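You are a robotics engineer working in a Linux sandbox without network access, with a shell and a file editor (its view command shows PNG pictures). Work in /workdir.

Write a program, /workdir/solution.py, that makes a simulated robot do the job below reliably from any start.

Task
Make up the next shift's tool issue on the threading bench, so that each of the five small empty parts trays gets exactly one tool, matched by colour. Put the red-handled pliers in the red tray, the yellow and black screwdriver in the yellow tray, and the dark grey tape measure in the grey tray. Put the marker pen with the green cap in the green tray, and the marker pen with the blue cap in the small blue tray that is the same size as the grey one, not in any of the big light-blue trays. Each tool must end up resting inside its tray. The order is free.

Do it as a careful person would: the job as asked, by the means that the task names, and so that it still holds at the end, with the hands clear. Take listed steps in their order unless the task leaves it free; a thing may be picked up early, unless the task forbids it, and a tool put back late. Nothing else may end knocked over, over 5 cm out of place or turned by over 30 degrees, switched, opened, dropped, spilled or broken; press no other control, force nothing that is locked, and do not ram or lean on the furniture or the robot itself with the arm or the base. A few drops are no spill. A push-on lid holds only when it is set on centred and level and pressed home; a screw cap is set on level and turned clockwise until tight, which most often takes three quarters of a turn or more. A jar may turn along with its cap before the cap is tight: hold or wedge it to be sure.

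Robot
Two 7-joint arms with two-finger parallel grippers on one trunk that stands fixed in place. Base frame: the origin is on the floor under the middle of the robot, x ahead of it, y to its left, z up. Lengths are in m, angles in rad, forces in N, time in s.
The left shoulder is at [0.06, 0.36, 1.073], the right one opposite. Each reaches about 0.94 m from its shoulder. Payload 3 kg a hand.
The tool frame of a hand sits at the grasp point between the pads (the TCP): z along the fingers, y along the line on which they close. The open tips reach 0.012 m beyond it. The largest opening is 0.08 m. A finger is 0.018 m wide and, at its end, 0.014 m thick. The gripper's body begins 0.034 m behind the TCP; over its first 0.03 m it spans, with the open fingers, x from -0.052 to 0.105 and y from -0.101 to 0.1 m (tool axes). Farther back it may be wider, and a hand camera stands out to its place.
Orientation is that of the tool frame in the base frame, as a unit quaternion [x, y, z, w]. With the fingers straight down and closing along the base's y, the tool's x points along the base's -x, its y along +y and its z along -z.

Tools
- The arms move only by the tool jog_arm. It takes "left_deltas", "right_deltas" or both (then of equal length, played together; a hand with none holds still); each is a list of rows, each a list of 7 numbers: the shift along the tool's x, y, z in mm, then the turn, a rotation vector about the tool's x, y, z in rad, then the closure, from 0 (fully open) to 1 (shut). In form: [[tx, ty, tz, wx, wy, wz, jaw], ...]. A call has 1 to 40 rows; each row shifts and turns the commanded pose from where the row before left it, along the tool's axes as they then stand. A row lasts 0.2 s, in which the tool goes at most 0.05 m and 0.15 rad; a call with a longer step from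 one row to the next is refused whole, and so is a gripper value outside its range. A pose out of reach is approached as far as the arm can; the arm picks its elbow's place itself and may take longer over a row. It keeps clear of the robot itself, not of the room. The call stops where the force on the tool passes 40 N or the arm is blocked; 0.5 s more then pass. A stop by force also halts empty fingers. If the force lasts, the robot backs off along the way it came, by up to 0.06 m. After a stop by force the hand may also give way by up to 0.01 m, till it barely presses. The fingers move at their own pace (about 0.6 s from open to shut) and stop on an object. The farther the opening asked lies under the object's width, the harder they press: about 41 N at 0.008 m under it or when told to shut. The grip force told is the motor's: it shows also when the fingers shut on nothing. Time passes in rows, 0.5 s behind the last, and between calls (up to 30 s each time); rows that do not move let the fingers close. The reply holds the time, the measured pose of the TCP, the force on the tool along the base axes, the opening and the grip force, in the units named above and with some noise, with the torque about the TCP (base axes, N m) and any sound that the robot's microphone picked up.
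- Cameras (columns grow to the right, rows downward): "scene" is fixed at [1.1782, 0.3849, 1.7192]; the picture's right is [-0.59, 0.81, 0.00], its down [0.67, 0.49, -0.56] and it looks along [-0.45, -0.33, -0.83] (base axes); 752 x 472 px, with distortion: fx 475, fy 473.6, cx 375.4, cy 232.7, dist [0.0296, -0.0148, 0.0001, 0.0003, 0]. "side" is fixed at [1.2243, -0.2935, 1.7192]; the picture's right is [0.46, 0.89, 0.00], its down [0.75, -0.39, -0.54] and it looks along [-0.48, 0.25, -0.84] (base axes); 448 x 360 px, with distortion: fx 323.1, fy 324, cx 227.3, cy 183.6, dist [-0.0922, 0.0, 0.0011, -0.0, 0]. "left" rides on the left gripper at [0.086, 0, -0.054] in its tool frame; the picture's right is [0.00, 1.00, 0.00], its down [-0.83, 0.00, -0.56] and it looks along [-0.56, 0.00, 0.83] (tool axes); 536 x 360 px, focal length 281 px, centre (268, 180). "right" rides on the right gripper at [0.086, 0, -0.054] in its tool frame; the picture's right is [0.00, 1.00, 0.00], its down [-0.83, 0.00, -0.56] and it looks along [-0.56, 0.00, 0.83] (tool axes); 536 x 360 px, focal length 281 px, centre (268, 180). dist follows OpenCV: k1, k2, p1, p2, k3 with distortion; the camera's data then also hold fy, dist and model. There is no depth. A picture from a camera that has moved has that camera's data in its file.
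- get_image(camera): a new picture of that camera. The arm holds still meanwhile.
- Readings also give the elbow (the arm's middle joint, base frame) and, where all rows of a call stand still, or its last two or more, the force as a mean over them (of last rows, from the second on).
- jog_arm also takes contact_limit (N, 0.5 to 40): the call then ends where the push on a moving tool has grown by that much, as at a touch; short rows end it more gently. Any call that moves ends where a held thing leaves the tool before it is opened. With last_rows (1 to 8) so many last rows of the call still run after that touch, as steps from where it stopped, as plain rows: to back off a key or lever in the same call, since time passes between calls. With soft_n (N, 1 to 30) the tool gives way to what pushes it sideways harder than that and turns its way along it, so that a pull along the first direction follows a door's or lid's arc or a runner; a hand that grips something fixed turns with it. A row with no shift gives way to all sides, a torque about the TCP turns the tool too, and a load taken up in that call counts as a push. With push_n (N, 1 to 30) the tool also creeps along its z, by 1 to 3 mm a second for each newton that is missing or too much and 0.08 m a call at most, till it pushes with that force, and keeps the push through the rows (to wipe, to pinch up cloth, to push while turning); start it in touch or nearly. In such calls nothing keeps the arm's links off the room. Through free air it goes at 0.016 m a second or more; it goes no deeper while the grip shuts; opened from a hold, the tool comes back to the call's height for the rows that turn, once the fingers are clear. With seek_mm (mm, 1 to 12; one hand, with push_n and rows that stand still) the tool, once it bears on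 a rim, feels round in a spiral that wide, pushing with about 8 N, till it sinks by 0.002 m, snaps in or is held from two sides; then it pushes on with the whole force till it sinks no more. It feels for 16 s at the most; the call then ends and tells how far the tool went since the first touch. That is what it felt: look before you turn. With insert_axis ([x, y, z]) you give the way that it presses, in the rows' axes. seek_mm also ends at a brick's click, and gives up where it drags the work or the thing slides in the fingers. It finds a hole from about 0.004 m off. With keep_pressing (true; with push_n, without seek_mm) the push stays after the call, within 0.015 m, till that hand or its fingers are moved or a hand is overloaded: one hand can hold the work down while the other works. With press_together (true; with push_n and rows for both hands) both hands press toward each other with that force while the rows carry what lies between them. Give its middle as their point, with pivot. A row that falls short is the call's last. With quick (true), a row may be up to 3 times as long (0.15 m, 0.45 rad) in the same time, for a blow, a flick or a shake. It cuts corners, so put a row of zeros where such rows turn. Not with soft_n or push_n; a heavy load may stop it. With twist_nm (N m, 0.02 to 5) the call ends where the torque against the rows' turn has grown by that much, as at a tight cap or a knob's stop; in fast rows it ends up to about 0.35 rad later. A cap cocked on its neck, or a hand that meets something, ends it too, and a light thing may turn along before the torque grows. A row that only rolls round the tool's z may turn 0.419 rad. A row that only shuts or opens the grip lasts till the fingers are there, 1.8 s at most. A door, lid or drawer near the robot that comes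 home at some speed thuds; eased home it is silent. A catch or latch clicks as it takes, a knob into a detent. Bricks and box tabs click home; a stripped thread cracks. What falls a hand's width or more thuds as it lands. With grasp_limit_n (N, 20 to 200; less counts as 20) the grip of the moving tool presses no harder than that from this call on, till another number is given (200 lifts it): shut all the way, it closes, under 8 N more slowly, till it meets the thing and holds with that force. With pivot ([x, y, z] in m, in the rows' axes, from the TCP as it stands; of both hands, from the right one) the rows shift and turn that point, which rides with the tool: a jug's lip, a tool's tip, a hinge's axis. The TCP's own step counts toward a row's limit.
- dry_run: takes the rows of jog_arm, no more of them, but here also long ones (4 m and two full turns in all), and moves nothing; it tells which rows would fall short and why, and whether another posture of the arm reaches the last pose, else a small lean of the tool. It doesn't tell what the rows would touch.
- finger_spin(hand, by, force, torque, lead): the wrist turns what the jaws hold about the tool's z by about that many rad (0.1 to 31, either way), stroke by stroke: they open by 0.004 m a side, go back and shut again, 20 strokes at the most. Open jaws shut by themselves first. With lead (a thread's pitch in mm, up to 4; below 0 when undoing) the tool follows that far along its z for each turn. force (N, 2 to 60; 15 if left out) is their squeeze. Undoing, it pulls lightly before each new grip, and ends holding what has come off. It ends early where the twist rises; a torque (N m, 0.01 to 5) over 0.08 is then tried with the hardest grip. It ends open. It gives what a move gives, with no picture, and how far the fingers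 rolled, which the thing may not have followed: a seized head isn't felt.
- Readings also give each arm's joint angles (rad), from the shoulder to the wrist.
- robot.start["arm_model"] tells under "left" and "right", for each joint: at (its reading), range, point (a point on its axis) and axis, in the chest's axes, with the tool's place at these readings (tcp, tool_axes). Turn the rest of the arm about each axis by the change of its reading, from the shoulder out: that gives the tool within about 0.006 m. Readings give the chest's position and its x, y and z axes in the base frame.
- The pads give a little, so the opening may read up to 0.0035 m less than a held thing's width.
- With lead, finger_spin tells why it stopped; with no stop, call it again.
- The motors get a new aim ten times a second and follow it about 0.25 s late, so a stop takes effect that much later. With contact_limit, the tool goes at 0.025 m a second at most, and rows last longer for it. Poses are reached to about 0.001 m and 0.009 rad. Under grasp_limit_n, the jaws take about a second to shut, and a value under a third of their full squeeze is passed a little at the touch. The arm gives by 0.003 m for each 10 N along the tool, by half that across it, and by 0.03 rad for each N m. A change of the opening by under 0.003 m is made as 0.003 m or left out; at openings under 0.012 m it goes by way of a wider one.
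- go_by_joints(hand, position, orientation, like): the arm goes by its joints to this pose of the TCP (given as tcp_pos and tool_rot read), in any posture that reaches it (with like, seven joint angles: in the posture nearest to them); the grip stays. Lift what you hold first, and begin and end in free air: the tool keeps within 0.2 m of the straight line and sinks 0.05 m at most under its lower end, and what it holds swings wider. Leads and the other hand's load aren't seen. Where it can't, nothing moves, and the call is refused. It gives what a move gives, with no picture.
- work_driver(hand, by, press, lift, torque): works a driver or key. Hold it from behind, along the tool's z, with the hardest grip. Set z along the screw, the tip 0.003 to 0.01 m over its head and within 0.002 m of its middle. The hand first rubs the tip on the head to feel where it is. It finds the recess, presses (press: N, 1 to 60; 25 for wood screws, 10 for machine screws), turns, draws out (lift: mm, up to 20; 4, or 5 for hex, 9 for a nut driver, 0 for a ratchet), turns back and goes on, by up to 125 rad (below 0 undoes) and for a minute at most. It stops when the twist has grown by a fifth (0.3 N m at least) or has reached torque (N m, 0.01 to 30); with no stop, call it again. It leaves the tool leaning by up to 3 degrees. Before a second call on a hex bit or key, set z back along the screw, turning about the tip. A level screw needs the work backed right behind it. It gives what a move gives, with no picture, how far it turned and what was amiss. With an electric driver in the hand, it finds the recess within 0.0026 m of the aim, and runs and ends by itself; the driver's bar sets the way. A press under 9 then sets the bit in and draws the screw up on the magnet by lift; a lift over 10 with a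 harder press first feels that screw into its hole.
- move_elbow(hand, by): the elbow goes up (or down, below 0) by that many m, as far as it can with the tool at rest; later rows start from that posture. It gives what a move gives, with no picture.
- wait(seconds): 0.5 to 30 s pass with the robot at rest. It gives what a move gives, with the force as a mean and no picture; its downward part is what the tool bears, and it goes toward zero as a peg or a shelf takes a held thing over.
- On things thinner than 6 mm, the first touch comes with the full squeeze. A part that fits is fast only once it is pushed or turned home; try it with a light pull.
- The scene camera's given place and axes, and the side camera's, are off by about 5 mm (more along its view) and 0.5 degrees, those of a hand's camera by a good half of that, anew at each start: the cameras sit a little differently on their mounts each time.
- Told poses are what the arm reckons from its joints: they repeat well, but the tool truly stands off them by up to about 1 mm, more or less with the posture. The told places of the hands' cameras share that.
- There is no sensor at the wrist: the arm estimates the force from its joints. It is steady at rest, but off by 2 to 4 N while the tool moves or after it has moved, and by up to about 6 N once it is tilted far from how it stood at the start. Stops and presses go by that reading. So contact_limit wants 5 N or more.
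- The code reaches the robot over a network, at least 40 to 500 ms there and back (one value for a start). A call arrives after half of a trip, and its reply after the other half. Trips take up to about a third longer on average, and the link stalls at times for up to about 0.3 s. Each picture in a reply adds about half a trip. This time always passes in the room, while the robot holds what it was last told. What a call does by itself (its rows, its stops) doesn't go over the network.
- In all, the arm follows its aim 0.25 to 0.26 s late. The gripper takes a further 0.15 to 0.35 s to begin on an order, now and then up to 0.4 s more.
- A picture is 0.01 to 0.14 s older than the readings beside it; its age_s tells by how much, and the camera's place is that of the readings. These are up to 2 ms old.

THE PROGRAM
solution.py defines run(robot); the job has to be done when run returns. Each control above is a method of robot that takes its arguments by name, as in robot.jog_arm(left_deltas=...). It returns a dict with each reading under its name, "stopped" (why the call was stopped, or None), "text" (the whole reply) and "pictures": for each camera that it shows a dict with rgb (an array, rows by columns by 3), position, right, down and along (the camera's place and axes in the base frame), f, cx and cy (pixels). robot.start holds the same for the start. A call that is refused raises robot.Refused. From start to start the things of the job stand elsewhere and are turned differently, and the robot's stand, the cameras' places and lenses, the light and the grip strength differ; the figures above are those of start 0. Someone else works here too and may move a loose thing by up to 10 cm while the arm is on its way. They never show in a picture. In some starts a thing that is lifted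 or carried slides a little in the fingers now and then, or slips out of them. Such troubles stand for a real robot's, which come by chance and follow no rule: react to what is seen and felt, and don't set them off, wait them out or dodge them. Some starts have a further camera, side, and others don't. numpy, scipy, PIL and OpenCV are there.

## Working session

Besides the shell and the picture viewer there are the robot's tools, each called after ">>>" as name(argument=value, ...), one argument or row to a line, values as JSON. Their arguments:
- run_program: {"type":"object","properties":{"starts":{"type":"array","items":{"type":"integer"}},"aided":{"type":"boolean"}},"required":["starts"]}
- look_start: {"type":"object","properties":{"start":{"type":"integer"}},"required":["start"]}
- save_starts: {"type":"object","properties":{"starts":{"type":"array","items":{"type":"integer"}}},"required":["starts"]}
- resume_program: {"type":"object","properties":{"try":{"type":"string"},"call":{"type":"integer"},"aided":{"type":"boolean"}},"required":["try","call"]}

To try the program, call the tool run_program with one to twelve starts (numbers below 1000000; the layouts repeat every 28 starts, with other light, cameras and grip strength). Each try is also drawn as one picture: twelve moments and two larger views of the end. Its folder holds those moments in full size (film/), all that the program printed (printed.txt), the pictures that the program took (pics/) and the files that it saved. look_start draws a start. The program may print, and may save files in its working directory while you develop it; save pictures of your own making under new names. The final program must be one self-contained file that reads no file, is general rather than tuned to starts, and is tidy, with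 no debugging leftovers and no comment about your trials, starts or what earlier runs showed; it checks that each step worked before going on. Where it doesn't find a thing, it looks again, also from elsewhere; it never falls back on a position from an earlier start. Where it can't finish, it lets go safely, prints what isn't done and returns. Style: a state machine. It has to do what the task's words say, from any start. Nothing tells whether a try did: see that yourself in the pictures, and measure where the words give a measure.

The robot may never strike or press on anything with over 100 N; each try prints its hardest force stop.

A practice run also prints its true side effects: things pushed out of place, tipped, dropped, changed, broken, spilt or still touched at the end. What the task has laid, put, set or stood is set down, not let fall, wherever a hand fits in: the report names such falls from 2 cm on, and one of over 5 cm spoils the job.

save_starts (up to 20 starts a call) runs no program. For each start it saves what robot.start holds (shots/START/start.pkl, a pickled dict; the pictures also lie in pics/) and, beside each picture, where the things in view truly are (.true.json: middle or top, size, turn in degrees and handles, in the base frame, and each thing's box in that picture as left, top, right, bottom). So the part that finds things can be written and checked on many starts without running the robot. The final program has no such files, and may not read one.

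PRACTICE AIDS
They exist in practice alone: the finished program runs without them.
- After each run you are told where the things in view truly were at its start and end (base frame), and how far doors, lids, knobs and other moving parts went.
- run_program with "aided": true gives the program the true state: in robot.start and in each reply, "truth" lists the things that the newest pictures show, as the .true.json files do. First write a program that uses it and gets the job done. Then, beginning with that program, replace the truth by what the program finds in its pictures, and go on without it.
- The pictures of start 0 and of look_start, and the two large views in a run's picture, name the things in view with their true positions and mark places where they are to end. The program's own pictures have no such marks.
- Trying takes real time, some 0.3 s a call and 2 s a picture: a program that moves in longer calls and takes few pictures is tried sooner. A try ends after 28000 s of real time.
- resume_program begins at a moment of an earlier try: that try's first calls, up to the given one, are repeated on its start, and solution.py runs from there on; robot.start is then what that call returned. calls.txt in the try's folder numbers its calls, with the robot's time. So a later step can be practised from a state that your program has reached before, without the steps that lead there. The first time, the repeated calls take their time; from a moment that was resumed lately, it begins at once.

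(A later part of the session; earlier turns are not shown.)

```bash
cd /workdir && cat dev/p4_job.py; cat dev/hook.py
```

```text
# ---------------------------------------------------------------- the robot

# Stations are (x, y outward, z, yaw, lean); a later tour is made only if the one before fails.
OVERVIEW = (0.66, 0.34, 1.11, math.pi, 0.7)
CALIBRATION_TOURS = [
    [(0.62, 0.30, 0.95, 0.0, 0.0), (0.68, 0.36, 0.95, 1.6, 0.0), (0.67, 0.30, 0.93, math.pi, 0.6),
     OVERVIEW],
    [(0.66, 0.40, 0.95, 2.6, 0.4), (0.70, 0.24, 0.97, 1.2, 0.0), (0.58, 0.38, 0.98, 0.0, 0.0),
     OVERVIEW]]
SURVEY_TOURS = [
    [(0.66, 0.16, 1.11, math.pi, 0.7), (0.66, 0.42, 1.11, math.pi, 0.7)],
    [(0.72, 0.14, 1.03, math.pi, 0.6), (0.60, 0.28, 1.03, math.pi, 0.6),
     (0.72, 0.50, 1.03, 2.8, 0.6), (0.66, 0.42, 1.11, 2.6, 0.6)]]
# A hand whose camera is washed out keeps aside, and the other looks at its half of the bench too.
ASIDE = (0.62, 0.54, 1.11, math.pi, 0.7)
ACROSS = [(0.66, -0.06, 1.11, math.pi, 0.7), (0.62, -0.21, 1.17, math.pi, 0.7)]
WASHED_OUT = 185     # the median brightness from which a picture is of no use


class Rig:
    """The robot's controls, in terms of arms, poses and views."""
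    TOUCH = 6.0      # N

    def __init__(self, robot, bench):
        self.robot, self.bench = robot, bench
        self.arms = [Arm("left", 1, robot.start), Arm("right", -1, robot.start)]

    def jog(self, rows, **options):
        """Plays each arm's rows; tells whether they all ran."""
        count = max(len(own) for own in rows.values())
        for first in range(0, count, 40):
            deltas = {arm.name + "_deltas": (own + [arm.row()] * count)[:count][first:first + 40]
                      for arm, own in rows.items()}
            try:
                readings = self.robot.jog_arm(**deltas, **options)
            except self.robot.Refused:
                return False
            for arm in self.arms:
                arm.update(readings)
            if readings["stopped"]:
                return False
        return True

    def move(self, paths, pace=0.04, turn=0.13):
        """Takes arms through free air along lists of poses; tells whether they got there."""
        if not self.jog({arm: arm.rows(path, pace, turn) for arm, path in paths.items()}):
            return False
        rest = {arm: arm.rows(path[-1:], pace, turn) for arm, path in paths.items()
                if apart(arm.pose, path[-1]) > 0.004}
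        return (not rest or self.jog(rest)) and all(
            apart(arm.pose, path[-1]) < 0.006 for arm, path in paths.items())

    def unwind(self, arm):
        """Turns back an upper arm that has wound up about its own axis; the hand stays put."""
        if abs(arm.joints[2]) > 0.5:
            try:
                arm.update(self.robot.go_by_joints(
                    hand=arm.name, position=arm.pose[:3, 3].tolist(),
                    orientation=Rotation.from_matrix(arm.pose[:3, :3]).as_quat().tolist(),
                    like=[0.0, 0.0, 0.0, *arm.joints[3:]]))
            except self.robot.Refused:
                print(f"The {arm.name} arm keeps its posture.")

    def feel_down(self, arm, target):
        """Lowers a hand slowly onto a pose, or until it touches; gives the height left to go."""
        for stage in (raised(target, 0.03), target):
            if not self.jog({arm: arm.rows([stage], 0.003, 0.02)}, contact_limit=self.TOUCH):
                break
        return arm.pose[2, 3] - target[2, 3]

    def set_opening(self, arm, opening):
        arm.opening = min(opening, MAX_OPENING)
        self.jog({arm: [arm.row()]})

    def view(self, arm, picture=None):
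        """What a hand's camera sees, in a new picture unless one is given."""
        picture = picture or self.robot.get_image(camera=arm.name)["pictures"][arm.name]
        view = View(picture, self.bench.height, arm.gains)
        view.correct(arm.mount)
        view.hide_fingers(arm.pose, arm.gap)
        view.clear *= arm.sees
        return view

    def room_views(self):
        """What the fixed cameras see."""
        return [View(self.robot.get_image(camera=name)["pictures"][name], self.bench.height)
                for name in ("scene", "side") if name in self.robot.start["pictures"]]

    def tour(self, stations):
        """Takes the hands that see to each of these stations; gives their views from there."""
        views = {arm: [] for arm in self.arms if arm.sees}
        for station in stations:
            self.move({arm: [arm.station(*(station if arm.sees else ASIDE))] for arm in self.arms})
            for arm in views:
                views[arm].append(self.view(arm))
        for arm in self.arms:
            self.unwind(arm)
        return views


# ---------------------------------------------------------------- the job

class State(Enum):
    CALIBRATE = auto()
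    SURVEY = auto()
    CHOOSE = auto()
    APPROACH = auto()
    DRAG = auto()
    GRASP = auto()
    LIFT = auto()
    CARRY = auto()
    ALIGN = auto()
    FIND_TRAY = auto()
    DIVERT = auto()
    LOWER = auto()
    RELEASE = auto()
    FINISH = auto()
    DONE = auto()


class Job:
    """The state machine: each state is a method that acts, checks and names the next state."""
    ERRANDS_PER_TOOL = 10
    LOOKS_PER_ERRAND = 6
    GOOD_PLAN = 9.0      # an errand this cheap is taken without planning the other tools
    DETOUR = 35.0        # what it costs to move a tool first, for a better grip afterwards

    def __init__(self, robot):
        self.bench = Bench()
        self.rig = Rig(robot, self.bench)
        self.errand = None
        self.errands_begun, self.detours = Counter(), Counter()
        self.slipped = {}     # whether a tool left the fingers by itself when it was last held
        self.looks = 0

    def run(self):
        state = State.CALIBRATE
        while state is not State.DONE:
            state = getattr(self, state.name.lower())()

    # -- looking at the whole bench

    def calibrate(self):
        """Measures the hand cameras' mounts and the bench's height and ends."""
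        rig, pictures = self.rig, self.rig.robot.start["pictures"]
        views = {arm: [rig.view(arm, pictures[arm.name])] for arm in rig.arms}
        heights = {}
        for stations in CALIBRATION_TOURS:
            for arm, new_views in rig.tour(stations).items():
                views[arm] += new_views
                result = calibrate(views[arm], arm.side)
                if result:
                    arm.mount, heights[arm] = result
            if len(heights) == len(rig.arms):
                break
        self.bench.height = np.mean(list(heights.values()) or BENCH_HEIGHT)
        overviews = {arm: own[-1] for arm, own in views.items()}
        for arm, view in overviews.items():
            view.correct(arm.mount)
            arm.gains, arm.sees = view.gains, np.median(view.image) < WASHED_OUT
        self.bench.ends = sorted(bench_end(view, arm.side, self.bench.height)
                                 for arm, view in overviews.items())
        return State.SURVEY

    def survey(self):
        """Finds all trays and tools, from more stations if one is missing."""
        views, across = [], [] if all(arm.sees for arm in self.rig.arms) else ACROSS
        for first, *others in SURVEY_TOURS:
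            views += itertools.chain(*self.rig.tour([first, *across, *others]).values())
            if self.bench.read(views):
                break
        return State.CHOOSE

    def choose(self):
        """Picks the next errand: straight to a tray, or else one that makes a tool handier."""
        bench = self.bench
        names = [name for name in sorted(TOOLS, key=self.errands_begun.__getitem__)
                 if name in bench.tools and TRAY_OF[name] in bench.trays and not bench.is_done(name)
                 and self.errands_begun[name] < self.ERRANDS_PER_TOOL]
        pairs = [(name, arm) for name in names for arm in self.rig.arms
                 if arm.may_reach(bench.tools[name])]
        errands = []
        for name, arm in pairs:
            content = any(errand.cost < self.GOOD_PLAN and errand.name != name for errand in errands)
            if not content and bench.tools[name].shape in TOOLS[name]:
                errands.append(Errand(bench, name, arm).plan())
        if all(errand.cost > self.DETOUR for errand in errands):
            for name, arm in pairs:
                spot = bench.trays[TRAY_OF[name]].pose[1, 3] / 3
                errands += [kind(bench, name, arm, spot).plan() for kind in (Errand, Drag)]
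        self.errand = min((errand for errand in errands if errand.cost < IMPOSSIBLE),
                          key=self.rank, default=None)
        if not self.errand:
            return State.FINISH
        self.errands_begun[self.errand.name] += 1
        self.detours[self.errand.name] += self.errand.spot is not None
        self.looks = 0
        return State.APPROACH

    def rank(self, errand):
        detour = self.DETOUR + 10 * self.detours[errand.name]
        return errand.cost + detour * (errand.spot is not None)

    # -- picking a tool up

    def approach(self):
        """Looks at the tool from close by, and carries the grip along with what that shows."""
        errand, arm, bench = self.errand, self.errand.arm, self.bench
        arm.opening = errand.grip.opening
        lookout = errand.tool.pose @ errand.grip.grasp @ LOOK_BACK
        self.looks += 1
        if self.looks > self.LOOKS_PER_ERRAND or not self.rig.move({arm: [lookout]}):
            return self.withdraw()
        view = self.rig.view(arm)
        bench.review_trays(view, (errand.tool.pose @ errand.grip.grasp)[:3, 3])
        tool = refit(errand.tool, bench.with_walls([view]))
        if arm.sees and not tool.credible:
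            return self.withdraw()
        errand.tool = bench.tools[errand.name] = tool
        if errand.grasp_cost(errand.grip) < IMPOSSIBLE:
            return State.DRAG if isinstance(errand, Drag) else State.GRASP
        self.errand = type(errand)(bench, errand.name, arm, errand.spot).plan()
        return State.APPROACH if self.errand.cost < IMPOSSIBLE else self.withdraw()

    def drag(self):
        """Feels for the tool's top and draws it along; the next survey shows how far it went."""
        errand, arm = self.errand, self.errand.arm
        target = errand.tool.pose @ errand.grip.grasp
        if self.rig.move({arm: [self.bench.travelling(target, hand_points(0.0))]}):
            if 0.001 < self.rig.feel_down(arm, raised(target, -0.008)) < 0.02:
                pressed = raised(arm.pose, -0.002)
                self.rig.move({arm: [pressed, frame(errand.stroke) @ pressed]}, pace=0.003)
        return self.withdraw()

    def grasp(self):
        """Feels down to the tool, closes the fingers and checks their gap."""
        errand, arm = self.errand, self.errand.arm
        target = errand.tool.pose @ errand.grip.grasp
        above = self.bench.travelling(target, hand_points(arm.opening))
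        if self.rig.move({arm: [above]}) and self.rig.feel_down(arm, target) < 0.003:
            self.rig.set_opening(arm, 0.0)
            if errand.is_held():
                errand.grip.hold[2, 3] += arm.pose[2, 3] - target[2, 3]
                errand.note_hold(self.rig.view(arm))
                return State.LIFT
            self.rig.set_opening(arm, errand.grip.opening)
        self.bench.misses.append(target)
        return self.withdraw()

    def lift(self):
        """Takes the tool up and checks that it came along."""
        errand = self.errand
        self.rig.move({errand.arm: errand.way_up()}, pace=0.015)
        self.looks = 0
        return State.CARRY if errand.is_held() else State.RELEASE

    # -- setting it down

    def carry(self):
        """Takes the tool up and over to where it is to be set down."""
        errand, arm = self.errand, self.errand.arm
        arrived = self.rig.move({arm: errand.way_over()}, pace=0.02, turn=0.1)
        if not errand.is_held():
            return State.RELEASE
        self.looks += 1
        if self.looks > self.LOOKS_PER_ERRAND:
            return State.DIVERT
        return State.ALIGN if arrived else State.CARRY

    def align(self):
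        """Measures the tool in the fingers and the tray below, and plans the set-down anew."""
        errand, arm, bench = self.errand, self.errand.arm, self.bench
        view = self.rig.view(arm)
        errand.measure_hold(view)
        errand.hide_tool(view)
        if errand.spot is None:
            tray = refit(bench.trays[TRAY_OF[errand.name]], [view])
            if not tray.credible:
                return State.FIND_TRAY
            bench.trays[TRAY_OF[errand.name]] = tray
        if not errand.plan_set_down():
            return State.DIVERT
        shift = np.linalg.norm((errand.set_down - arm.pose)[:2, 3])
        return State.LOWER if shift < 0.04 else State.CARRY

    def find_tray(self):
        """Searches for a tray that is no longer under the hand."""
        errand, bench = self.errand, self.bench
        views = [self.rig.view(arm) for arm in self.rig.arms] + self.rig.room_views()
        for view in views:
            errand.hide_tool(view)
        name = TRAY_OF[errand.name]
        tray = best_of(filter(None, (bench.find_tray(name, [view]) for view in views)))
        if not tray:
            return State.DIVERT
        known = bench.trays[name]
        unmoved = np.abs(known.shape.beside(known.local(tray.outline()))).max() < 0.015
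        bench.trays[name] = known if unmoved else tray
        if not errand.plan_set_down():
            return State.DIVERT
        return State.LOWER if unmoved else State.CARRY

    def divert(self):
        """Gives up the planned place for a free spot on the bench, or for the place right below."""
        errand, arm = self.errand, self.errand.arm
        if errand.spot is None:
            errand.spot, self.looks = arm.pose[1, 3], 0
            if errand.plan_set_down():
                return State.CARRY
        self.rig.feel_down(arm, raised(arm.pose, self.bench.height + TIP - arm.pose[2, 3]))
        return State.RELEASE

    def lower(self):
        """Feels down until the tool is at or close over the surface; looks again if it is not."""
        errand, arm = self.errand, self.errand.arm
        if self.rig.move({arm: errand.way_over()}, pace=0.02, turn=0.1):
            short = self.rig.feel_down(arm, errand.set_down)
            if short < 0.008 or (self.looks > 1 and errand.fall() < 0.03):
                return State.RELEASE
        return State.CARRY if errand.is_held() else State.RELEASE

    def release(self):
        """Opens the fingers a little, and notes whether the tool was still in them."""
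        errand, arm = self.errand, self.errand.arm
        self.slipped[errand.name] = not errand.is_held()
        self.rig.set_opening(arm, max(arm.gap, errand.grip.width) + RELEASE_PLAY)
        return self.withdraw()

    def withdraw(self):
        """Lifts the empty hand straight out of the way."""
        arm = self.errand.arm
        clear = self.bench.travelling(arm.pose, hand_points(arm.opening))
        if clear[2, 3] > arm.pose[2, 3]:
            self.rig.move({arm: [clear]}, pace=0.015)
        arm.opening = MAX_OPENING
        return State.SURVEY

    def finish(self):
        """The hands are empty and high over the bench; says how the last survey found things."""
        for name, tray in TRAY_OF.items():
            if not self.bench.is_done(name):
                print(f"Not done: {name} not seen resting in the {tray}.")
            elif self.slipped.get(name):
                print(f"Not set down: {name} slipped out of the fingers into the {tray}.")
        if all(map(self.bench.is_done, TOOLS)):
            print("Each tool rests in its tray.")
        return State.DONE


def run(robot):
    Job(robot).run()


# ===== development hook (not part of the final program) =====
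import pickle as _pk, traceback as _tb, time as _time
class _Spy:
    def __init__(s, r): s.r=r; s.Refused=r.Refused; s.start=r.start; s.log=[]; s.states=[]; s.truth={}; s.last=r.start; s.note('start',{},r.start)
    def note(s,n,k,r):
        q=dict(r); q['pictures']={c:{a:b for a,b in p.items() if a!='rgb'} for c,p in r.get('pictures',{}).items()}; s.log.append((n,k,q))
        if 'clock' in r: s.last=r
        if r.get('stopped') and 'as much as was asked' not in r['stopped']: _say('STOP',len(s.log)-1,r['stopped'][:110])
    def __getattr__(s,n):
        def f(**k):
            try: r=getattr(s.r,n)(**k)
            except s.Refused as e: _say('REFUSED',n,e); s.log.append((n,k,None)); raise
            s.note(n,k,r); return r
        return f
_L=[]
def _say(*a): _L.append(' '.join(map(str,a)))
def _p(t): return f"{t.pose[0,3]:.3f},{t.pose[1,3]:.3f},{math.degrees(heading(t.pose)):.0f} {t.colour:.2f}/{t.edges:.2f}"
def _ix(n,t): return [*TOOLS[n],*TOOLS[n][0].leaning].index(t.shape)
def _lean(p): return math.degrees(math.acos(min(1,-p[2,2])))
def _step(job,spy,state):
    e=job.errand; old=(copy.copy(e.grip.hold),e.tool,dict(job.bench.trays)) if e and e.grip else None
    new=getattr(job,state.name.lower())(); e=job.errand; b=job.bench; s=''
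    if state is State.CALIBRATE: s=f"z{b.height:.4f} ends {b.ends[0]:.3f} {b.ends[1]:.3f}"
    if state is State.SURVEY: s=' | '.join(f"{n[:2]}{'*' if n in TOOLS and b.is_done(n) else ''}{_ix(n,t) or '' if n in TOOLS else ''} {_p(t)}" for n,t in {**b.trays,**b.tools}.items())+' q '+' '.join(f'{a.joints[2]:.2f}' for a in job.rig.arms)
    if state is State.CHOOSE and new is State.APPROACH:
        s=f"{e.name} {e.arm.name} cost {e.cost:.1f} spot {e.spot} at {e.grip.grasp[0,3]:.3f} lean {_lean(e.tool.pose@e.grip.grasp):.0f}/"+(f"{_lean(e.set_down):.0f} open {e.grip.opening:.3f}" if type(e) is Errand else f" DRAG {np.round(e.stroke*1000)}")
    if state is State.APPROACH: s=f"{_p(e.tool)} d {np.round(step_between(old[1].pose,e.tool.pose)[[0,1,5]]*(1000,1000,57),1)}"
    if state is State.GRASP: s=f"gap {e.arm.gap:.4f} F {spy.last[e.arm.name+'_grasp_force']} off {np.round(1000*((e.arm.pose-e.tool.pose@e.grip.grasp)[:3,3]),1)} bias {np.round(step_between(np.eye(4),e.bias)[[0,2,4]]*(1000,1000,57),1)} moved {1000*apart(old[0],e.grip.hold):.0f}"
    if state is State.CARRY: s=f"gap {e.arm.gap:.4f}"
    if state is State.ALIGN:
        t=b.trays[TRAY_OF[e.name]]; P=e.set_down@np.linalg.inv(e.grip.hold)
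        s=f"hold {np.round(step_between(np.linalg.inv(old[0]),np.linalg.inv(e.grip.hold))*(1000,1000,1000,57,57,57),1)} tray {_p(t)} d {np.round(1000*(t.pose-old[2][TRAY_OF[e.name]].pose)[:2,3],1)} fall {1000*(P[2,3]-b.height-.004-e.tool.shape.rest):.0f}"
    if state is State.LOWER: s=f"off {np.round(1000*((e.arm.pose-e.set_down)[:3,3]),1)} {'touch' if spy.last['stopped'] else ''}"
    spy.states.append((len(spy.log)-1,state.name,new.name,e and e.grip and dict(name=e.name,arm=e.arm.name,hold=copy.copy(e.grip.hold),old=old and old[0],tool=e.tool.pose,set_down=e.set_down,width=e.grip.width),{n:(t.pose,t.colour,t.edges) for n,t in b.trays.items()},{n:(t.pose,t.colour,t.edges,_ix(n,t)) for n,t in b.tools.items()}))
    _say(f"[{len(spy.log)-1} {spy.last['clock']:.0f}s] {state.name}>{new.name} {s}")
    return new
DROP=0; SPAN=(.7,1.05)
def _dropper(job,spy):
    """test of the recovery: each tool is let go once, somewhere on its first carry"""
    rnd=np.random.default_rng(int(1e4*spy.start['left_tcp_pos'][0]+1e6*spy.start['right_tcp_pos'][2])); done=set(); carry=job.carry
    def dropping():
        e=job.errand; a=e.arm
        if e.name in done or rnd.random()>DROP: done.add(e.name); return carry()
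        done.add(e.name); rows=a.rows(e.way_over(),.02,.1); k=max(1,int(len(rows)*rnd.uniform(*SPAN)))
        job.rig.jog({a:rows[:k]}); job.rig.set_opening(a,e.grip.width+.02); job.rig.set_opening(a,0.0); _say('DROPPED',e.name,k,len(rows)); return State.RELEASE
    job.carry=dropping
def run(robot):
    spy=_Spy(robot); job=Job(spy); DROP and _dropper(job,spy); state=State.CALIBRATE; seq=[]; t0=_time.time()
    try:
        while state is not State.DONE:
            seq.append(state.name[:2].lower() if state.name not in('SURVEY','CHOOSE') else {'SURVEY':'|','CHOOSE':''}[state.name]); state=_step(job,spy,state)
            if state is State.APPROACH and seq[-1]=='': seq.append(job.errand.name[:2].upper()+'~'*(job.errand.spot is not None))
    except Exception:
        _say(_tb.format_exc()); print(_tb.format_exc()[-600:])
    print(' '.join(filter(None,seq)).replace('ap gr li ca al lo re','ok'),f"{spy.last['clock']:.0f}s real {_time.time()-t0:.0f}s")
    open('trace.txt','w').write('\n'.join(_L)+'\n'); _pk.dump(spy.log,open('log.pkl','wb')); _pk.dump(spy.states,open('states.pkl','wb'))
```

>>> run_program(
  starts=[133,377,310,311,352,108],
  aided=true,
)

```text
start 133: the program ran to its end; ended at 528 s after 227 calls; force stops 0; side effects: pliers was let fall 3 cm into its place; picture: runs/023_start133/film.png
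truly, at the start (base frame, m): pliers middle [0.717, -0.551, 0.758], turned 83.0 degrees; parts tray middle [0.825, -0.342, 0.77], turned -19.0 degrees; cross screwdriver middle [0.64, -0.278, 0.761], turned 74.0 degrees; parts tray middle [0.88, -0.16, 0.77], turned 0.0 degrees; marker pen middle [0.751, -0.115, 0.759], turned 83.0 degrees; parts tray middle [0.835, 0.068, 0.775], turned 175.0 degrees; tape measure middle [0.634, 0.188, 0.783], turned 74.0 degrees; parts tray middle [0.87, 0.233, 0.775], turned 2.0 degrees; marker pen middle [0.697, 0.505, 0.759], turned 87.0 degrees; parts tray middle [0.912, 0.413, 0.775], turned 164.0 degrees
truly, at the end (base frame, m): pliers middle [0.799, -0.311, 0.78], turned 156.0 degrees; parts tray middle [0.825, -0.341, 0.77], turned -19.0 degrees; cross screwdriver middle [0.882, -0.147, 0.765], turned 14.0 degrees; parts tray middle [0.88, -0.16, 0.77], turned 0.0 degrees; marker pen middle [0.821, 0.072, 0.763], turned -158.0 degrees; parts tray middle [0.835, 0.068, 0.775], turned 175.0 degrees; tape measure middle [0.837, 0.237, 0.787], turned 20.0 degrees; parts tray middle [0.87, 0.233, 0.775], turned 2.0 degrees; marker pen middle [0.9, 0.41, 0.762], turned 23.0 degrees; parts tray middle [0.912, 0.413, 0.775], turned 164.0 degrees; insulating sleeve middle [0.813, -0.75, 0.823], turned -151.0 degrees; insulating sleeve middle [0.868, -0.746, 0.823], turned 115.0 degrees; insulating sleeve middle [0.817, -0.809, 0.823], turned 32.0 degrees
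Not done: pliers not seen resting in the red tray.
ca | TA ok | BL ok | GR ap gr li re | SC ap gr li ca al fi lo re | PL ap gr li ca al fi ca al fi lo re | GR ap gr li ca al fi lo re | PL ap gr li re | PL ap gr | fi 528s real 1243s

start 377: the program ran to its end; ended at 487 s after 220 calls; force stops 0; side effects: none; picture: runs/023_start377/film.png
truly, at the start (base frame, m): pliers middle [0.692, -0.291, 0.758], turned -90.0 degrees; parts tray middle [0.836, -0.375, 0.77], turned -84.0 degrees; cross screwdriver middle [0.681, -0.059, 0.761], turned 118.0 degrees; parts tray middle [0.91, -0.148, 0.77], turned 49.0 degrees; marker pen middle [0.674, 0.107, 0.759], turned 43.0 degrees; parts tray middle [0.88, 0.05, 0.775], turned 0.0 degrees; tape measure middle [0.669, 0.238, 0.783], turned -25.0 degrees; parts tray middle [0.88, 0.21, 0.775], turned 0.0 degrees; marker pen middle [0.803, 0.588, 0.759], turned -179.0 degrees; parts tray middle [0.769, 0.383, 0.775], turned 176.0 degrees
truly, at the end (base frame, m): pliers middle [0.844, -0.375, 0.762], turned -85.0 degrees; parts tray middle [0.836, -0.375, 0.77], turned -84.0 degrees; cross screwdriver middle [0.681, -0.059, 0.761], turned 118.0 degrees; parts tray middle [0.91, -0.148, 0.77], turned 49.0 degrees; marker pen middle [0.875, 0.071, 0.764], turned -1.0 degrees; parts tray middle [0.88, 0.05, 0.775], turned 0.0 degrees; tape measure middle [0.846, 0.218, 0.787], turned 0.0 degrees; parts tray middle [0.88, 0.21, 0.775], turned 0.0 degrees; marker pen middle [0.768, 0.389, 0.763], turned 147.0 degrees; parts tray middle [0.769, 0.383, 0.775], turned 176.0 degrees; insulating sleeve middle [0.813, -0.7, 0.823], turned -151.0 degrees; insulating sleeve middle [0.868, -0.696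, 0.823], turned 115.0 degrees
Not done: screwdriver not seen resting in the yellow tray.
ca | TA ok | BL ok | GR ap gr li re | PL ap gr li ca re | GR ok | PL ok | SC~ ap | SC~ ap | SC~ ap | SC~ ap | SC~ ap | SC~ ap | SC ap | SC~ ap | SC~ ap | SC~ ap | fi 486s real 1200s

start 310: the program ran to its end; ended at 327 s after 139 calls; force stops 0; side effects: none; picture: runs/023_start310/film.png
truly, at the start (base frame, m): pliers middle [0.652, -0.374, 0.758], turned 118.0 degrees; parts tray middle [0.862, -0.286, 0.77], turned 12.0 degrees; cross screwdriver middle [0.69, -0.201, 0.761], turned 74.0 degrees; parts tray middle [0.88, -0.11, 0.77], turned 0.0 degrees; marker pen middle [0.693, 0.073, 0.759], turned -61.0 degrees; parts tray middle [0.88, 0.05, 0.775], turned 0.0 degrees; tape measure middle [0.647, 0.254, 0.783], turned 45.0 degrees; parts tray middle [0.88, 0.21, 0.775], turned 0.0 degrees; marker pen middle [0.641, 0.589, 0.759], turned 72.0 degrees; parts tray middle [0.889, 0.412, 0.775], turned 54.0 degrees
truly, at the end (base frame, m): pliers middle [0.862, -0.278, 0.762], turned -168.0 degrees; parts tray middle [0.863, -0.286, 0.77], turned 12.0 degrees; cross screwdriver middle [0.879, -0.115, 0.765], turned -3.0 degrees; parts tray middle [0.88, -0.11, 0.77], turned 0.0 degrees; marker pen middle [0.873, 0.048, 0.763], turned -23.0 degrees; parts tray middle [0.88, 0.05, 0.775], turned 0.0 degrees; tape measure middle [0.846, 0.218, 0.787], turned 1.0 degrees; parts tray middle [0.88, 0.21, 0.775], turned 0.0 degrees; marker pen middle [0.883, 0.404, 0.763], turned 19.0 degrees; parts tray middle [0.889, 0.412, 0.775], turned 54.0 degrees; insulating sleeve middle [0.813, -0.7, 0.823], turned -151.0 degrees; insulating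 sleeve middle [0.868, -0.696, 0.823], turned 115.0 degrees
Each tool rests in its tray.
ca | TA ap gr li ca re | BL ok | GR ok | SC ok | PL ok | TA ok | fi 327s real 801s

start 311: the program ran to its end; ended at 1081 s after 378 calls; force stops 0; side effects: none; picture: runs/023_start311/film.png
truly, at the start (base frame, m): pliers middle [0.806, -0.445, 0.758], turned -153.0 degrees; parts tray middle [0.88, -0.31, 0.77], turned 0.0 degrees; cross screwdriver middle [0.756, 0.039, 0.761], turned -90.0 degrees; parts tray middle [0.88, -0.16, 0.77], turned 0.0 degrees; marker pen middle [0.71, 0.115, 0.759], turned 81.0 degrees; parts tray middle [0.88, 0.0, 0.775], turned 0.0 degrees; tape measure middle [0.633, 0.222, 0.783], turned 118.0 degrees; parts tray middle [0.88, 0.16, 0.775], turned 0.0 degrees; marker pen middle [0.718, 0.278, 0.759], turned -104.0 degrees; parts tray middle [0.932, 0.359, 0.775], turned 77.0 degrees
truly, at the end (base frame, m): pliers middle [0.881, -0.301, 0.762], turned -179.0 degrees; parts tray middle [0.881, -0.31, 0.77], turned 0.0 degrees; cross screwdriver middle [0.868, -0.171, 0.765], turned -29.0 degrees; parts tray middle [0.88, -0.16, 0.77], turned 0.0 degrees; marker pen middle [0.877, 0.006, 0.763], turned 171.0 degrees; parts tray middle [0.88, 0.0, 0.775], turned 0.0 degrees; tape measure middle [0.844, 0.169, 0.787], turned 180.0 degrees; parts tray middle [0.88, 0.16, 0.775], turned 0.0 degrees; marker pen middle [0.94, 0.344, 0.763], turned 53.0 degrees; parts tray middle [0.932, 0.359, 0.775], turned 77.0 degrees
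Not done: tape measure not seen resting in the grey tray.
ca | TA ap | BL ok | PL ok | TA ap | TA ap | TA ap gr li ca al fi ca al fi ca al fi ca al fi ca al lo re | GR ap gr | GR ok | SC ap gr | SC ok | SC ok | SC ok | SC ok | SC ok | fi 1080s real 2412s

start 352: the program ran to its end; ended at 305 s after 154 calls; force stops 0; side effects: none; picture: runs/023_start352/film.png
truly, at the start (base frame, m): pliers middle [0.769, -0.497, 0.758], turned 138.0 degrees; parts tray middle [0.88, -0.31, 0.77], turned 0.0 degrees; cross screwdriver middle [0.641, -0.282, 0.761], turned -89.0 degrees; parts tray middle [0.88, -0.16, 0.77], turned 0.0 degrees; marker pen middle [0.642, -0.1, 0.759], turned 104.0 degrees; parts tray middle [0.88, 0.0, 0.775], turned 0.0 degrees; tape measure middle [0.651, 0.156, 0.783], turned -75.0 degrees; parts tray middle [0.88, 0.16, 0.775], turned 0.0 degrees; marker pen middle [0.749, 0.336, 0.759], turned 80.0 degrees; parts tray middle [0.88, 0.32, 0.775], turned 0.0 degrees
truly, at the end (base frame, m): pliers middle [0.881, -0.302, 0.762], turned 180.0 degrees; parts tray middle [0.88, -0.31, 0.77], turned 0.0 degrees; cross screwdriver middle [0.885, -0.173, 0.761], turned -15.0 degrees; parts tray middle [0.88, -0.16, 0.77], turned 0.0 degrees; marker pen middle [0.875, 0.0, 0.762], turned -172.0 degrees; parts tray middle [0.88, 0.0, 0.775], turned 0.0 degrees; tape measure middle [0.843, 0.171, 0.787], turned 2.0 degrees; parts tray middle [0.88, 0.16, 0.775], turned 0.0 degrees; marker pen middle [0.88, 0.331, 0.763], turned 21.0 degrees; parts tray middle [0.88, 0.32, 0.775], turned 0.0 degrees
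Each tool rests in its tray.
ca | TA ok | BL ap gr li re | GR ok | SC ap gr | PL ok | BL ok | SC ok | fi 305s real 858s

start 108: the program ran to its end; ended at 480 s after 210 calls; force stops 0; side effects: pliers was let fall 2 cm into its place; picture: runs/023_start108/film.png
truly, at the start (base frame, m): pliers middle [0.74, -0.364, 0.758], turned -123.0 degrees; parts tray middle [0.938, -0.389, 0.77], turned -84.0 degrees; cross screwdriver middle [0.69, -0.04, 0.761], turned 128.0 degrees; parts tray middle [0.858, -0.156, 0.77], turned 1.0 degrees; marker pen middle [0.724, 0.184, 0.759], turned 101.0 degrees; parts tray middle [0.88, 0.0, 0.775], turned 0.0 degrees; tape measure middle [0.645, 0.193, 0.783], turned -122.0 degrees; parts tray middle [0.88, 0.16, 0.775], turned 0.0 degrees; marker pen middle [0.637, 0.409, 0.759], turned -109.0 degrees; parts tray middle [0.832, 0.418, 0.775], turned -99.0 degrees
truly, at the end (base frame, m): pliers middle [0.943, -0.392, 0.762], turned -60.0 degrees; parts tray middle [0.939, -0.388, 0.77], turned -84.0 degrees; cross screwdriver middle [0.854, -0.169, 0.765], turned -19.0 degrees; parts tray middle [0.858, -0.156, 0.77], turned 1.0 degrees; marker pen middle [0.877, 0.009, 0.763], turned 173.0 degrees; parts tray middle [0.88, 0.0, 0.775], turned 0.0 degrees; tape measure middle [0.843, 0.169, 0.787], turned -173.0 degrees; parts tray middle [0.88, 0.16, 0.775], turned 0.0 degrees; marker pen middle [0.813, 0.423, 0.763], turned -99.0 degrees; parts tray middle [0.832, 0.418, 0.775], turned -99.0 degrees
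Each tool rests in its tray.
ca | TA ok | BL ok | GR ok | SC ok | PL ap gr li re | PL ap gr li re | PL ap gr li re | PL ap gr li re | PL ap gr li ca re | PL ok | fi 480s real 1198s
```

```bash
cd /workdir && ls runs | tail -12 && cut -c1-330 runs/023_start377/trace.txt | tail -45
```

```text
017_start129
017_start130
017_start131
017_start132
017_start133
017_start134
023_start108
023_start133
023_start310
023_start311
023_start352
023_start377
[102 212s] ALIGN>LOWER hold [ 0.1  0.7 -1.5  0.3  0.8  0.1] tray 0.882,0.050,-0 0.97/1.00 d [ 2.1 -0.7] fall 7
[105 221s] LOWER>RELEASE off [-0.2  0.5 -0.3] 
[107 224s] RELEASE>SURVEY 
[113 230s] SURVEY>CHOOSE re 0.836,-0.375,96 0.60/1.00 | ye 0.910,-0.147,49 0.72/0.95 | gr 0.880,0.051,0 0.77/0.97 | gr 0.880,0.210,-0 0.66/0.98 | bl 0.770,0.383,176 0.83/1.00 | bl* 0.768,0.388,147 0.66/1.00 | pl 0.672,-0.307,-80 0.64/0.99 | gr* 0.875,0.071,-1 0.61/0.99 | ta* 0.845,0.220,-0 0.55/1.00 | sc 0.673,0.683,-80 0.45/0.9
[113 230s] CHOOSE>APPROACH pliers right cost 6.0 spot None at 0.010 lean 1/4 open 0.076
[115 243s] APPROACH>GRASP 0.672,-0.307,-80 0.68/0.98 d [-0.8  0.5  0.4]
[120 253s] GRASP>LIFT gap 0.0475 F 29.5 off [-0.3  0.   0. ] bias [-1.5 -0.2 -1.1] moved 0
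[121 256s] LIFT>CARRY 
[122 259s] CARRY>ALIGN gap 0.0475
[123 259s] ALIGN>LOWER hold [-1.1  0.1 -1.4  0.8 -0.4 -0.2] tray 0.836,-0.375,96 0.77/0.99 d [-0.4  0.2] fall 5
[126 267s] LOWER>RELEASE off [ 0.3 -0.6  0.4] 
[128 270s] RELEASE>SURVEY 
[135 279s] SURVEY>CHOOSE re 0.836,-0.375,97 0.62/1.00 | ye 0.910,-0.146,49 0.68/0.94 | gr 0.880,0.051,0 0.78/0.98 | gr 0.880,0.210,-0 0.65/0.98 | bl 0.770,0.383,176 0.83/0.99 | bl* 0.768,0.387,147 0.66/0.99 | pl* 0.838,-0.377,-84 0.64/0.99 | gr* 0.874,0.072,0 0.61/1.00 | ta* 0.845,0.220,1 0.55/0.99 | sc 0.673,0.683,-80 0.46/0.95
[135 279s] CHOOSE>APPROACH screwdriver left cost 10.5 spot -0.048809025125214095 at 0.023 lean 3/31 open 0.032
[137 291s] APPROACH>SURVEY 0.673,0.683,-80 0.46/0.95 d [-0. -0.  0.]
[143 298s] SURVEY>CHOOSE re 0.835,-0.375,97 0.62/1.00 | ye 0.910,-0.147,49 0.68/0.94 | gr 0.880,0.051,0 0.75/0.97 | gr 0.880,0.210,-0 0.64/0.98 | bl 0.770,0.383,176 0.83/0.99 | bl* 0.768,0.387,147 0.66/1.00 | pl* 0.837,-0.376,-84 0.64/0.99 | gr* 0.875,0.071,-0 0.60/1.00 | ta* 0.845,0.220,180 0.55/0.99 | sc 0.665,0.685,-92 0.52/0
[143 298s] CHOOSE>APPROACH screwdriver left cost 10.7 spot -0.048848624507818524 at 0.023 lean 1/32 open 0.031
[145 311s] APPROACH>SURVEY 0.665,0.685,-92 0.52/0.94 d [-0. -0.  0.]
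[152 319s] SURVEY>CHOOSE re 0.836,-0.375,96 0.64/1.00 | ye 0.910,-0.147,49 0.73/0.95 | gr 0.880,0.051,0 0.77/0.97 | gr 0.880,0.210,0 0.65/0.98 | bl 0.770,0.383,176 0.82/0.99 | bl* 0.769,0.388,146 0.66/1.00 | pl* 0.837,-0.377,-84 0.65/0.99 | gr* 0.874,0.071,-1 0.61/1.00 | ta* 0.845,0.220,0 0.55/0.99 | sc 0.672,0.684,-80 0.49/0.95
[152 319s] CHOOSE>APPROACH screwdriver left cost 11.2 spot -0.048907380817652134 at 0.023 lean 3/32 open 0.030
[154 331s] APPROACH>SURVEY 0.672,0.684,-80 0.49/0.95 d [-0. -0.  0.]
[161 340s] SURVEY>CHOOSE re 0.835,-0.375,97 0.62/1.00 | ye 0.910,-0.146,49 0.68/0.94 | gr 0.880,0.051,0 0.77/0.97 | gr 0.880,0.211,-0 0.65/0.98 | bl 0.769,0.383,176 0.83/0.99 | bl* 0.768,0.388,146 0.66/1.00 | pl* 0.837,-0.377,-84 0.64/0.99 | gr* 0.874,0.071,-1 0.61/1.00 | ta* 0.845,0.220,1 0.55/0.99 | sc 0.672,0.683,-79 0.48/0.9
[161 340s] CHOOSE>APPROACH screwdriver left cost 10.8 spot -0.04880828618858276 at 0.023 lean 3/31 open 0.028
[163 352s] APPROACH>SURVEY 0.672,0.683,-79 0.48/0.95 d [0. 0. 0.]
[169 359s] SURVEY>CHOOSE re 0.835,-0.375,97 0.63/1.00 | ye 0.910,-0.147,49 0.68/0.94 | gr 0.880,0.051,0 0.78/0.97 | gr 0.880,0.211,0 0.66/0.98 | bl 0.770,0.383,176 0.83/1.00 | bl* 0.768,0.388,147 0.66/0.99 | pl* 0.837,-0.377,-84 0.64/0.99 | gr* 0.875,0.071,-0 0.61/1.00 | ta* 0.845,0.220,180 0.56/0.99 | sc 0.673,0.685,-80 0.39/0.
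[169 359s] CHOOSE>APPROACH screwdriver left cost 10.5 spot -0.048850214698659265 at 0.023 lean 1/31 open 0.030
[171 371s] APPROACH>SURVEY 0.673,0.685,-80 0.39/0.95 d [ 0. -0. -0.]
[178 379s] SURVEY>CHOOSE re 0.835,-0.375,97 0.62/1.00 | ye 0.910,-0.147,49 0.68/0.94 | gr 0.880,0.051,0 0.77/0.97 | gr 0.880,0.210,-0 0.65/0.98 | bl 0.770,0.383,176 0.83/0.99 | bl* 0.769,0.388,146 0.66/0.99 | pl* 0.837,-0.377,-84 0.64/0.99 | gr* 0.875,0.071,-1 0.61/1.00 | ta* 0.845,0.220,180 0.55/0.99 | sc 0.665,0.685,-91 0.50/0
[178 379s] CHOOSE>APPROACH screwdriver left cost 10.6 spot -0.04890288670844378 at 0.023 lean 1/32 open 0.029
[180 392s] APPROACH>SURVEY 0.665,0.685,-91 0.50/0.95 d [ 0.  0. -0.]
[187 400s] SURVEY>CHOOSE re 0.836,-0.375,96 0.67/1.00 | ye 0.910,-0.147,49 0.77/0.95 | gr 0.880,0.051,0 0.77/0.97 | gr 0.880,0.210,-0 0.66/0.99 | bl 0.770,0.383,176 0.82/0.99 | bl* 0.768,0.388,147 0.67/0.99 | pl* 0.838,-0.377,-84 0.65/0.99 | gr* 0.875,0.071,-1 0.61/1.00 | ta* 0.845,0.220,0 0.55/0.99 | sc 0.681,-0.061,118 0.53/0.
[187 400s] CHOOSE>APPROACH screwdriver right cost 3.6 spot None at -0.042 lean 21/20 open 0.045
[189 411s] APPROACH>SURVEY 0.681,-0.061,118 0.53/0.98 d [0. 0. 0.]
[195 416s] SURVEY>CHOOSE re 0.836,-0.375,96 0.63/1.00 | ye 0.910,-0.146,49 0.70/0.95 | gr 0.880,0.051,0 0.79/0.97 | gr 0.880,0.211,-0 0.64/0.99 | bl 0.770,0.383,176 0.83/0.99 | bl* 0.769,0.388,146 0.66/0.99 | pl* 0.837,-0.376,-84 0.65/0.99 | gr* 0.875,0.072,-0 0.62/1.00 | ta* 0.845,0.220,180 0.55/0.99 | sc 0.665,0.687,-93 0.45/0
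[195 416s] CHOOSE>APPROACH screwdriver left cost 11.9 spot -0.04882672435398896 at 0.023 lean 2/32 open 0.032
[197 429s] APPROACH>SURVEY 0.665,0.687,-93 0.45/0.96 d [-0.  0. -0.]
[203 436s] SURVEY>CHOOSE re 0.836,-0.375,96 0.63/1.00 | ye 0.910,-0.147,49 0.70/0.95 | gr 0.880,0.051,0 0.77/0.96 | gr 0.880,0.211,-0 0.67/0.98 | bl 0.769,0.383,176 0.82/1.00 | bl* 0.768,0.388,147 0.67/0.99 | pl* 0.837,-0.377,-84 0.65/0.98 | gr* 0.874,0.072,0 0.61/1.00 | ta* 0.845,0.220,0 0.55/0.99 | sc 0.665,0.688,-111 0.55/0.8
[203 436s] CHOOSE>APPROACH screwdriver left cost 22.3 spot -0.04885645820787859 at 0.023 lean 20/31 open 0.030
[205 454s] APPROACH>SURVEY 0.665,0.688,-111 0.55/0.89 d [-0.  0. -0.]
[212 467s] SURVEY>CHOOSE re 0.836,-0.375,96 0.64/1.00 | ye 0.910,-0.147,49 0.73/0.94 | gr 0.880,0.051,0 0.76/0.97 | gr 0.880,0.210,-0 0.68/0.98 | bl 0.770,0.383,176 0.83/0.99 | bl* 0.768,0.387,147 0.66/0.99 | pl* 0.838,-0.377,-84 0.65/0.99 | gr* 0.874,0.071,-1 0.61/1.00 | ta* 0.845,0.220,0 0.55/1.00 | sc 0.665,0.685,-92 0.42/0.9
[212 467s] CHOOSE>APPROACH screwdriver left cost 11.1 spot -0.048833551021362005 at 0.023 lean 4/32 open 0.032
[214 480s] APPROACH>SURVEY 0.665,0.685,-92 0.42/0.93 d [-0.  0. -0.]
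[220 486s] SURVEY>CHOOSE re 0.836,-0.375,96 0.62/1.00 | ye 0.910,-0.147,49 0.70/0.94 | gr 0.880,0.051,0 0.77/0.98 | gr 0.880,0.211,0 0.65/0.99 | bl 0.770,0.383,176 0.83/0.99 | bl* 0.768,0.388,147 0.65/0.99 | pl* 0.837,-0.377,-84 0.64/1.00 | gr* 0.875,0.071,-1 0.61/0.99 | ta* 0.845,0.220,1 0.55/0.98 | sc 0.671,0.686,-80 0.43/0.95
[220 486s] CHOOSE>FINISH 
[220 486s] FINISH>DONE 
```

```bash
cd /workdir && cat dev/rp.py dev/d5.py dev/d10.py dev/d12.py dev/d13.py dev/ed.py; ls dev
```

```text
import pickle,glob,sys,time,os
exec(open('/workdir/dev/final.py').read())
np.set_printoptions(precision=4,suppress=True,linewidth=160)
def load(d):
    d=glob.glob(f'/workdir/runs/{d}')[0]; log=pickle.load(open(d+'/log.pkl','rb')); files=sorted(glob.glob(d+'/pics/*.png'))
    rest=[f for f in files if not os.path.basename(f).startswith('000')]
    for i,(n,k,r) in enumerate(log):
        for c,p in (r or {}).get('pictures',{}).items():
            f=f'{d}/pics/000_{c}.png' if i==0 else rest.pop(0); assert f.endswith(c+'.png'); p['file']=f; p['rgb']=cv2.imread(f)[...,::-1].copy()
    return log
def readings(log,i): return next(r for n,k,r in log[i::-1] if r and 'left_tcp_pos' in r)
class Rec:
    """views of a logged run, with the mounts calibrated as the program does"""
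    def __init__(s,d):
        s.log=load(d); s.arms={h:Arm(h,x,s.log[0][2]) for h,x in(('left',1),('right',-1))}; hs=[]; s.height=.75
        s.pics=[i for i,(n,k,r) in enumerate(s.log) if r and r.get('pictures')]
        for h,a in s.arms.items():
            vs=[s.view(i,h) for i in s.pics if h in s.log[i][2]['pictures'] and i<=12]
            a.mount,z=calibrate(vs,a.side); a.gains=vs[-1].gains; hs.append(z)
        s.height=np.mean(hs)
    def view(s,i,h=None):
        P=s.log[i][2]['pictures']; h=h or list(P)[0]
        if h not in s.arms: return View(P[h],s.height)
        a=s.arms[h]; a.update(readings(s.log,i)); v=View(P[h],s.height,a.gains); v.correct(a.mount); v.hide_fingers(a.pose,a.gap); v.arm=a; return v
    def survey(s,i,n=4):
        b=Bench(); b.height=s.height; vs=[s.view(j) for j in [j for j in s.pics if j<=i][-n:]]; b.read(vs); return b,vs
    def truth(s,i,key):
        for n,k,r in s.log[i::-1]:
            t=[t for t in (r or {}).get('truth',[]) if key in t['name']]
            if t: return t
def draw(v,things,sc=1.0,gain=1.0):
    im=np.clip(v.image*gain*(0.6+0.4*v.clear[...,None]),0,255).astype(np.uint8)[...,::-1]
    im=cv2.resize(im,None,fx=sc,fy=sc,interpolation=cv2.INTER_CUBIC)
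    for th in things:
        if th is None: continue
        for m,_,px in v.silhouettes(th.shape,th.pose):
            cv2.polylines(im,[np.round(((px+.5)*sc-.5)*16).astype(np.int32)],True,(255,0,255),1,cv2.LINE_AA,4)
    return im
def grid(ims,cols,out='/workdir/v/a.png'):
    ims=[cv2.resize(i,ims[0].shape[1::-1]) for i in ims]
    while len(ims)%cols: ims.append(ims[0]*0)
    cv2.imwrite(out,np.vstack([np.hstack(ims[j:j+cols]) for j in range(0,len(ims),cols)]))
def show(t): return f"{t.pose[0,3]:.3f},{t.pose[1,3]:.3f},{math.degrees(heading(t.pose)):.0f} {t.colour:.2f}/{t.edges:.2f}" if t else 'None'
from rp import *
ims=[]
for a in sys.argv[1:]:
    d,c,n=a.split(':'); R=Rec(d); c=int(c); t0=time.time(); b,vs=R.survey(c,int(n)); print(a,f'{time.time()-t0:.0f}s')
    for name,t in b.tools.items():
        T=R.truth(c,{'tape measure':'tape','screwdriver':'screw','pliers':'pliers'}.get(name,'marker')); T=min(T,key=lambda x:np.linalg.norm(x['centre']-t.pose[:3,3]))
        print('  ',name,show(t),f'z{t.pose[2,3]:.3f} pitch {-math.degrees(math.asin(t.pose[2,0])):.0f} roll {math.degrees(math.asin(t.pose[2,1])):.0f}','done' if b.is_done(name) else '','| true',T['centre'],T['yaw'],T['tilt'])
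        if t.pose[2,3]>R.height+t.shape.rest+.007:
            for v in sorted(vs,key=lambda v:np.linalg.norm(v.project(t.pose[:3,3])-v.centre))[:2]:
                u=(v.project(t.pose[:3,3])*2.5).astype(int); im=cv2.copyMakeBorder(draw(v,[t],2.5),200,200,200,200,0); ims.append(im[u[1]:u[1]+400,u[0]:u[0]+400])
if ims: grid(ims,4)
exec(open('/workdir/dev/rp.py').read())
# crops round a tool's true place in the newest pictures before a call: run:call:key
ims=[]
for a in sys.argv[1:]:
    run,call,key=a.split(':'); R=Rec(run); call=int(call); t=R.truth(call,dict(p='plie',s='screw',t='tape',g='marker',b='marker')[key])[-1 if key=='b' else 0]; c=np.array(t['centre'])
    vs=[R.view(j) for j in [j for j in R.pics if j<=call][-4:]]
    vs=sorted(vs,key=lambda v:np.linalg.norm(v.project(c[None])[0]-v.centre))[:2]
    for v in vs:
        u=v.project(c[None])[0]; im=cv2.getRectSubPix(np.clip(v.image,0,255).astype(np.uint8)[...,::-1].copy(),(160,160),tuple(map(float,u))); im=cv2.resize(im,(320,320),interpolation=cv2.INTER_CUBIC)
        cv2.putText(im,a[4:],(3,14),0,.5,(0,255,255),1); ims.append(im)
grid(ims,4)
exec(open('/workdir/dev/rp.py').read())
ims=[]
for a in sys.argv[1:]:
    run,call,key=a.split(':'); R=Rec(run); call=int(call); name=dict(p='pliers',s='screwdriver',t='tape measure',g='green marker',b='blue marker')[key]
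    t=R.truth(call,dict(p='plie',s='screw',t='tape',g='marker',b='marker')[key])[-1 if key=='b' else 0]; c=np.array(t['centre'])
    vs=[R.view(j) for j in [j for j in R.pics if j<=call][-4:]]
    b=Bench(); b.height=R.height; b.ends=(-.62,.62); b.trays={n:x for n in TRAYS if (x:=b.find_tray(n,vs))}; vs=b.with_walls(vs); t0=time.time()
    C=sorted(b.candidates(name,vs),key=lambda t:-t.merit); allsh=[x for s in TOOLS[name] for x in (s,*s.leaning)]
    print(a,t['centre'],t['yaw'],t['tilt'],f'{time.time()-t0:.0f}s',[(allsh.index(x.shape),show(x),round(x.pose[2,3],3),np.round(Rotation.from_matrix(x.pose[:3,:3]).as_euler('ZYX',degrees=True)[1:]).tolist()) for x in C[:2]])
    if C and os.environ.get('PLAN'):
        b.tools[name]=C[0]
        for arm in R.arms.values():
            if arm.may_reach(C[0]):
                sp=b.trays[TRAY_OF[name]].pose[1,3]/3
                print('   ',arm.name,[(round(e.cost,1),round(e.grip.grasp[0,3],3)) for e in (Errand(b,name,arm).plan(),Errand(b,name,arm,sp).plan(),Drag(b,name,arm,sp).plan())])
    v=min(vs,key=lambda v:np.linalg.norm(v.project(c[None])[0]-v.centre)); u=v.project(c[None])[0]
    im=cv2.getRectSubPix(draw(v,C[:1],2.0),(320,320),tuple(map(float,2*u))); cv2.putText(im,a[4:],(3,14),0,.5,(0,255,255),1); ims.append(im)
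grid(ims,4)
import glob,cv2,numpy as np,re
out={}
for f in sorted(glob.glob('/workdir/shots/*/pics/*.png')+glob.glob('/workdir/runs/*/pics/000_*.png')):
    im=cv2.imread(f); s=re.search(r'(?:shots/|start)(\d+)',f).group(1); c=f.split('_')[-1][:-4]
    out[(s,c,f.split('/')[2] if s=='133' else '')]=(int(np.percentile(im,30)),round((im.min(2)>245).mean(),2))
for c in('left','right','scene','side'):
    v=sorted(((a,k[0]+k[2]) for k,a in out.items() if k[1]==c)); print(c,len(v),'dark',v[:3],'bright',v[-5:])
print(len({k[0] for k in out}),'starts')
def sub(f,a,b,n=1):
    s=open(f).read(); assert s.count(a)>=1,(f,a); assert n!=1 or s.count(a)==1,(f,a,s.count(a)); open(f,'w').write(s.replace(a,b))
def between(f,a,b,new):
    s=open(f).read(); i=s.index(a); j=s.index(b,i) if b else len(s); open(f,'w').write(s[:i]+new+s[j:])
build.sh
cal_test.py
col.py
d1.py
d10.py
d11.py
d12.py
d13.py
d2.py
d3.py
d4.py
d5.py
d6.py
d7.py
d8.py
d9.py
dbg.py
e1.py
e2.py
e3.py
e4.py
e5.py
e6.py
e7.py
ed.py
env.py
final.py
hook.py
lib0.py
meas.py
mont.py
p1_base.py
p2_vision.py
p3_plan.py
p4_job.py
rp.py
t_hand.py
t_hold.py
t_hold2.py
t_lay.py
t_plan.py
t_vis.py
```

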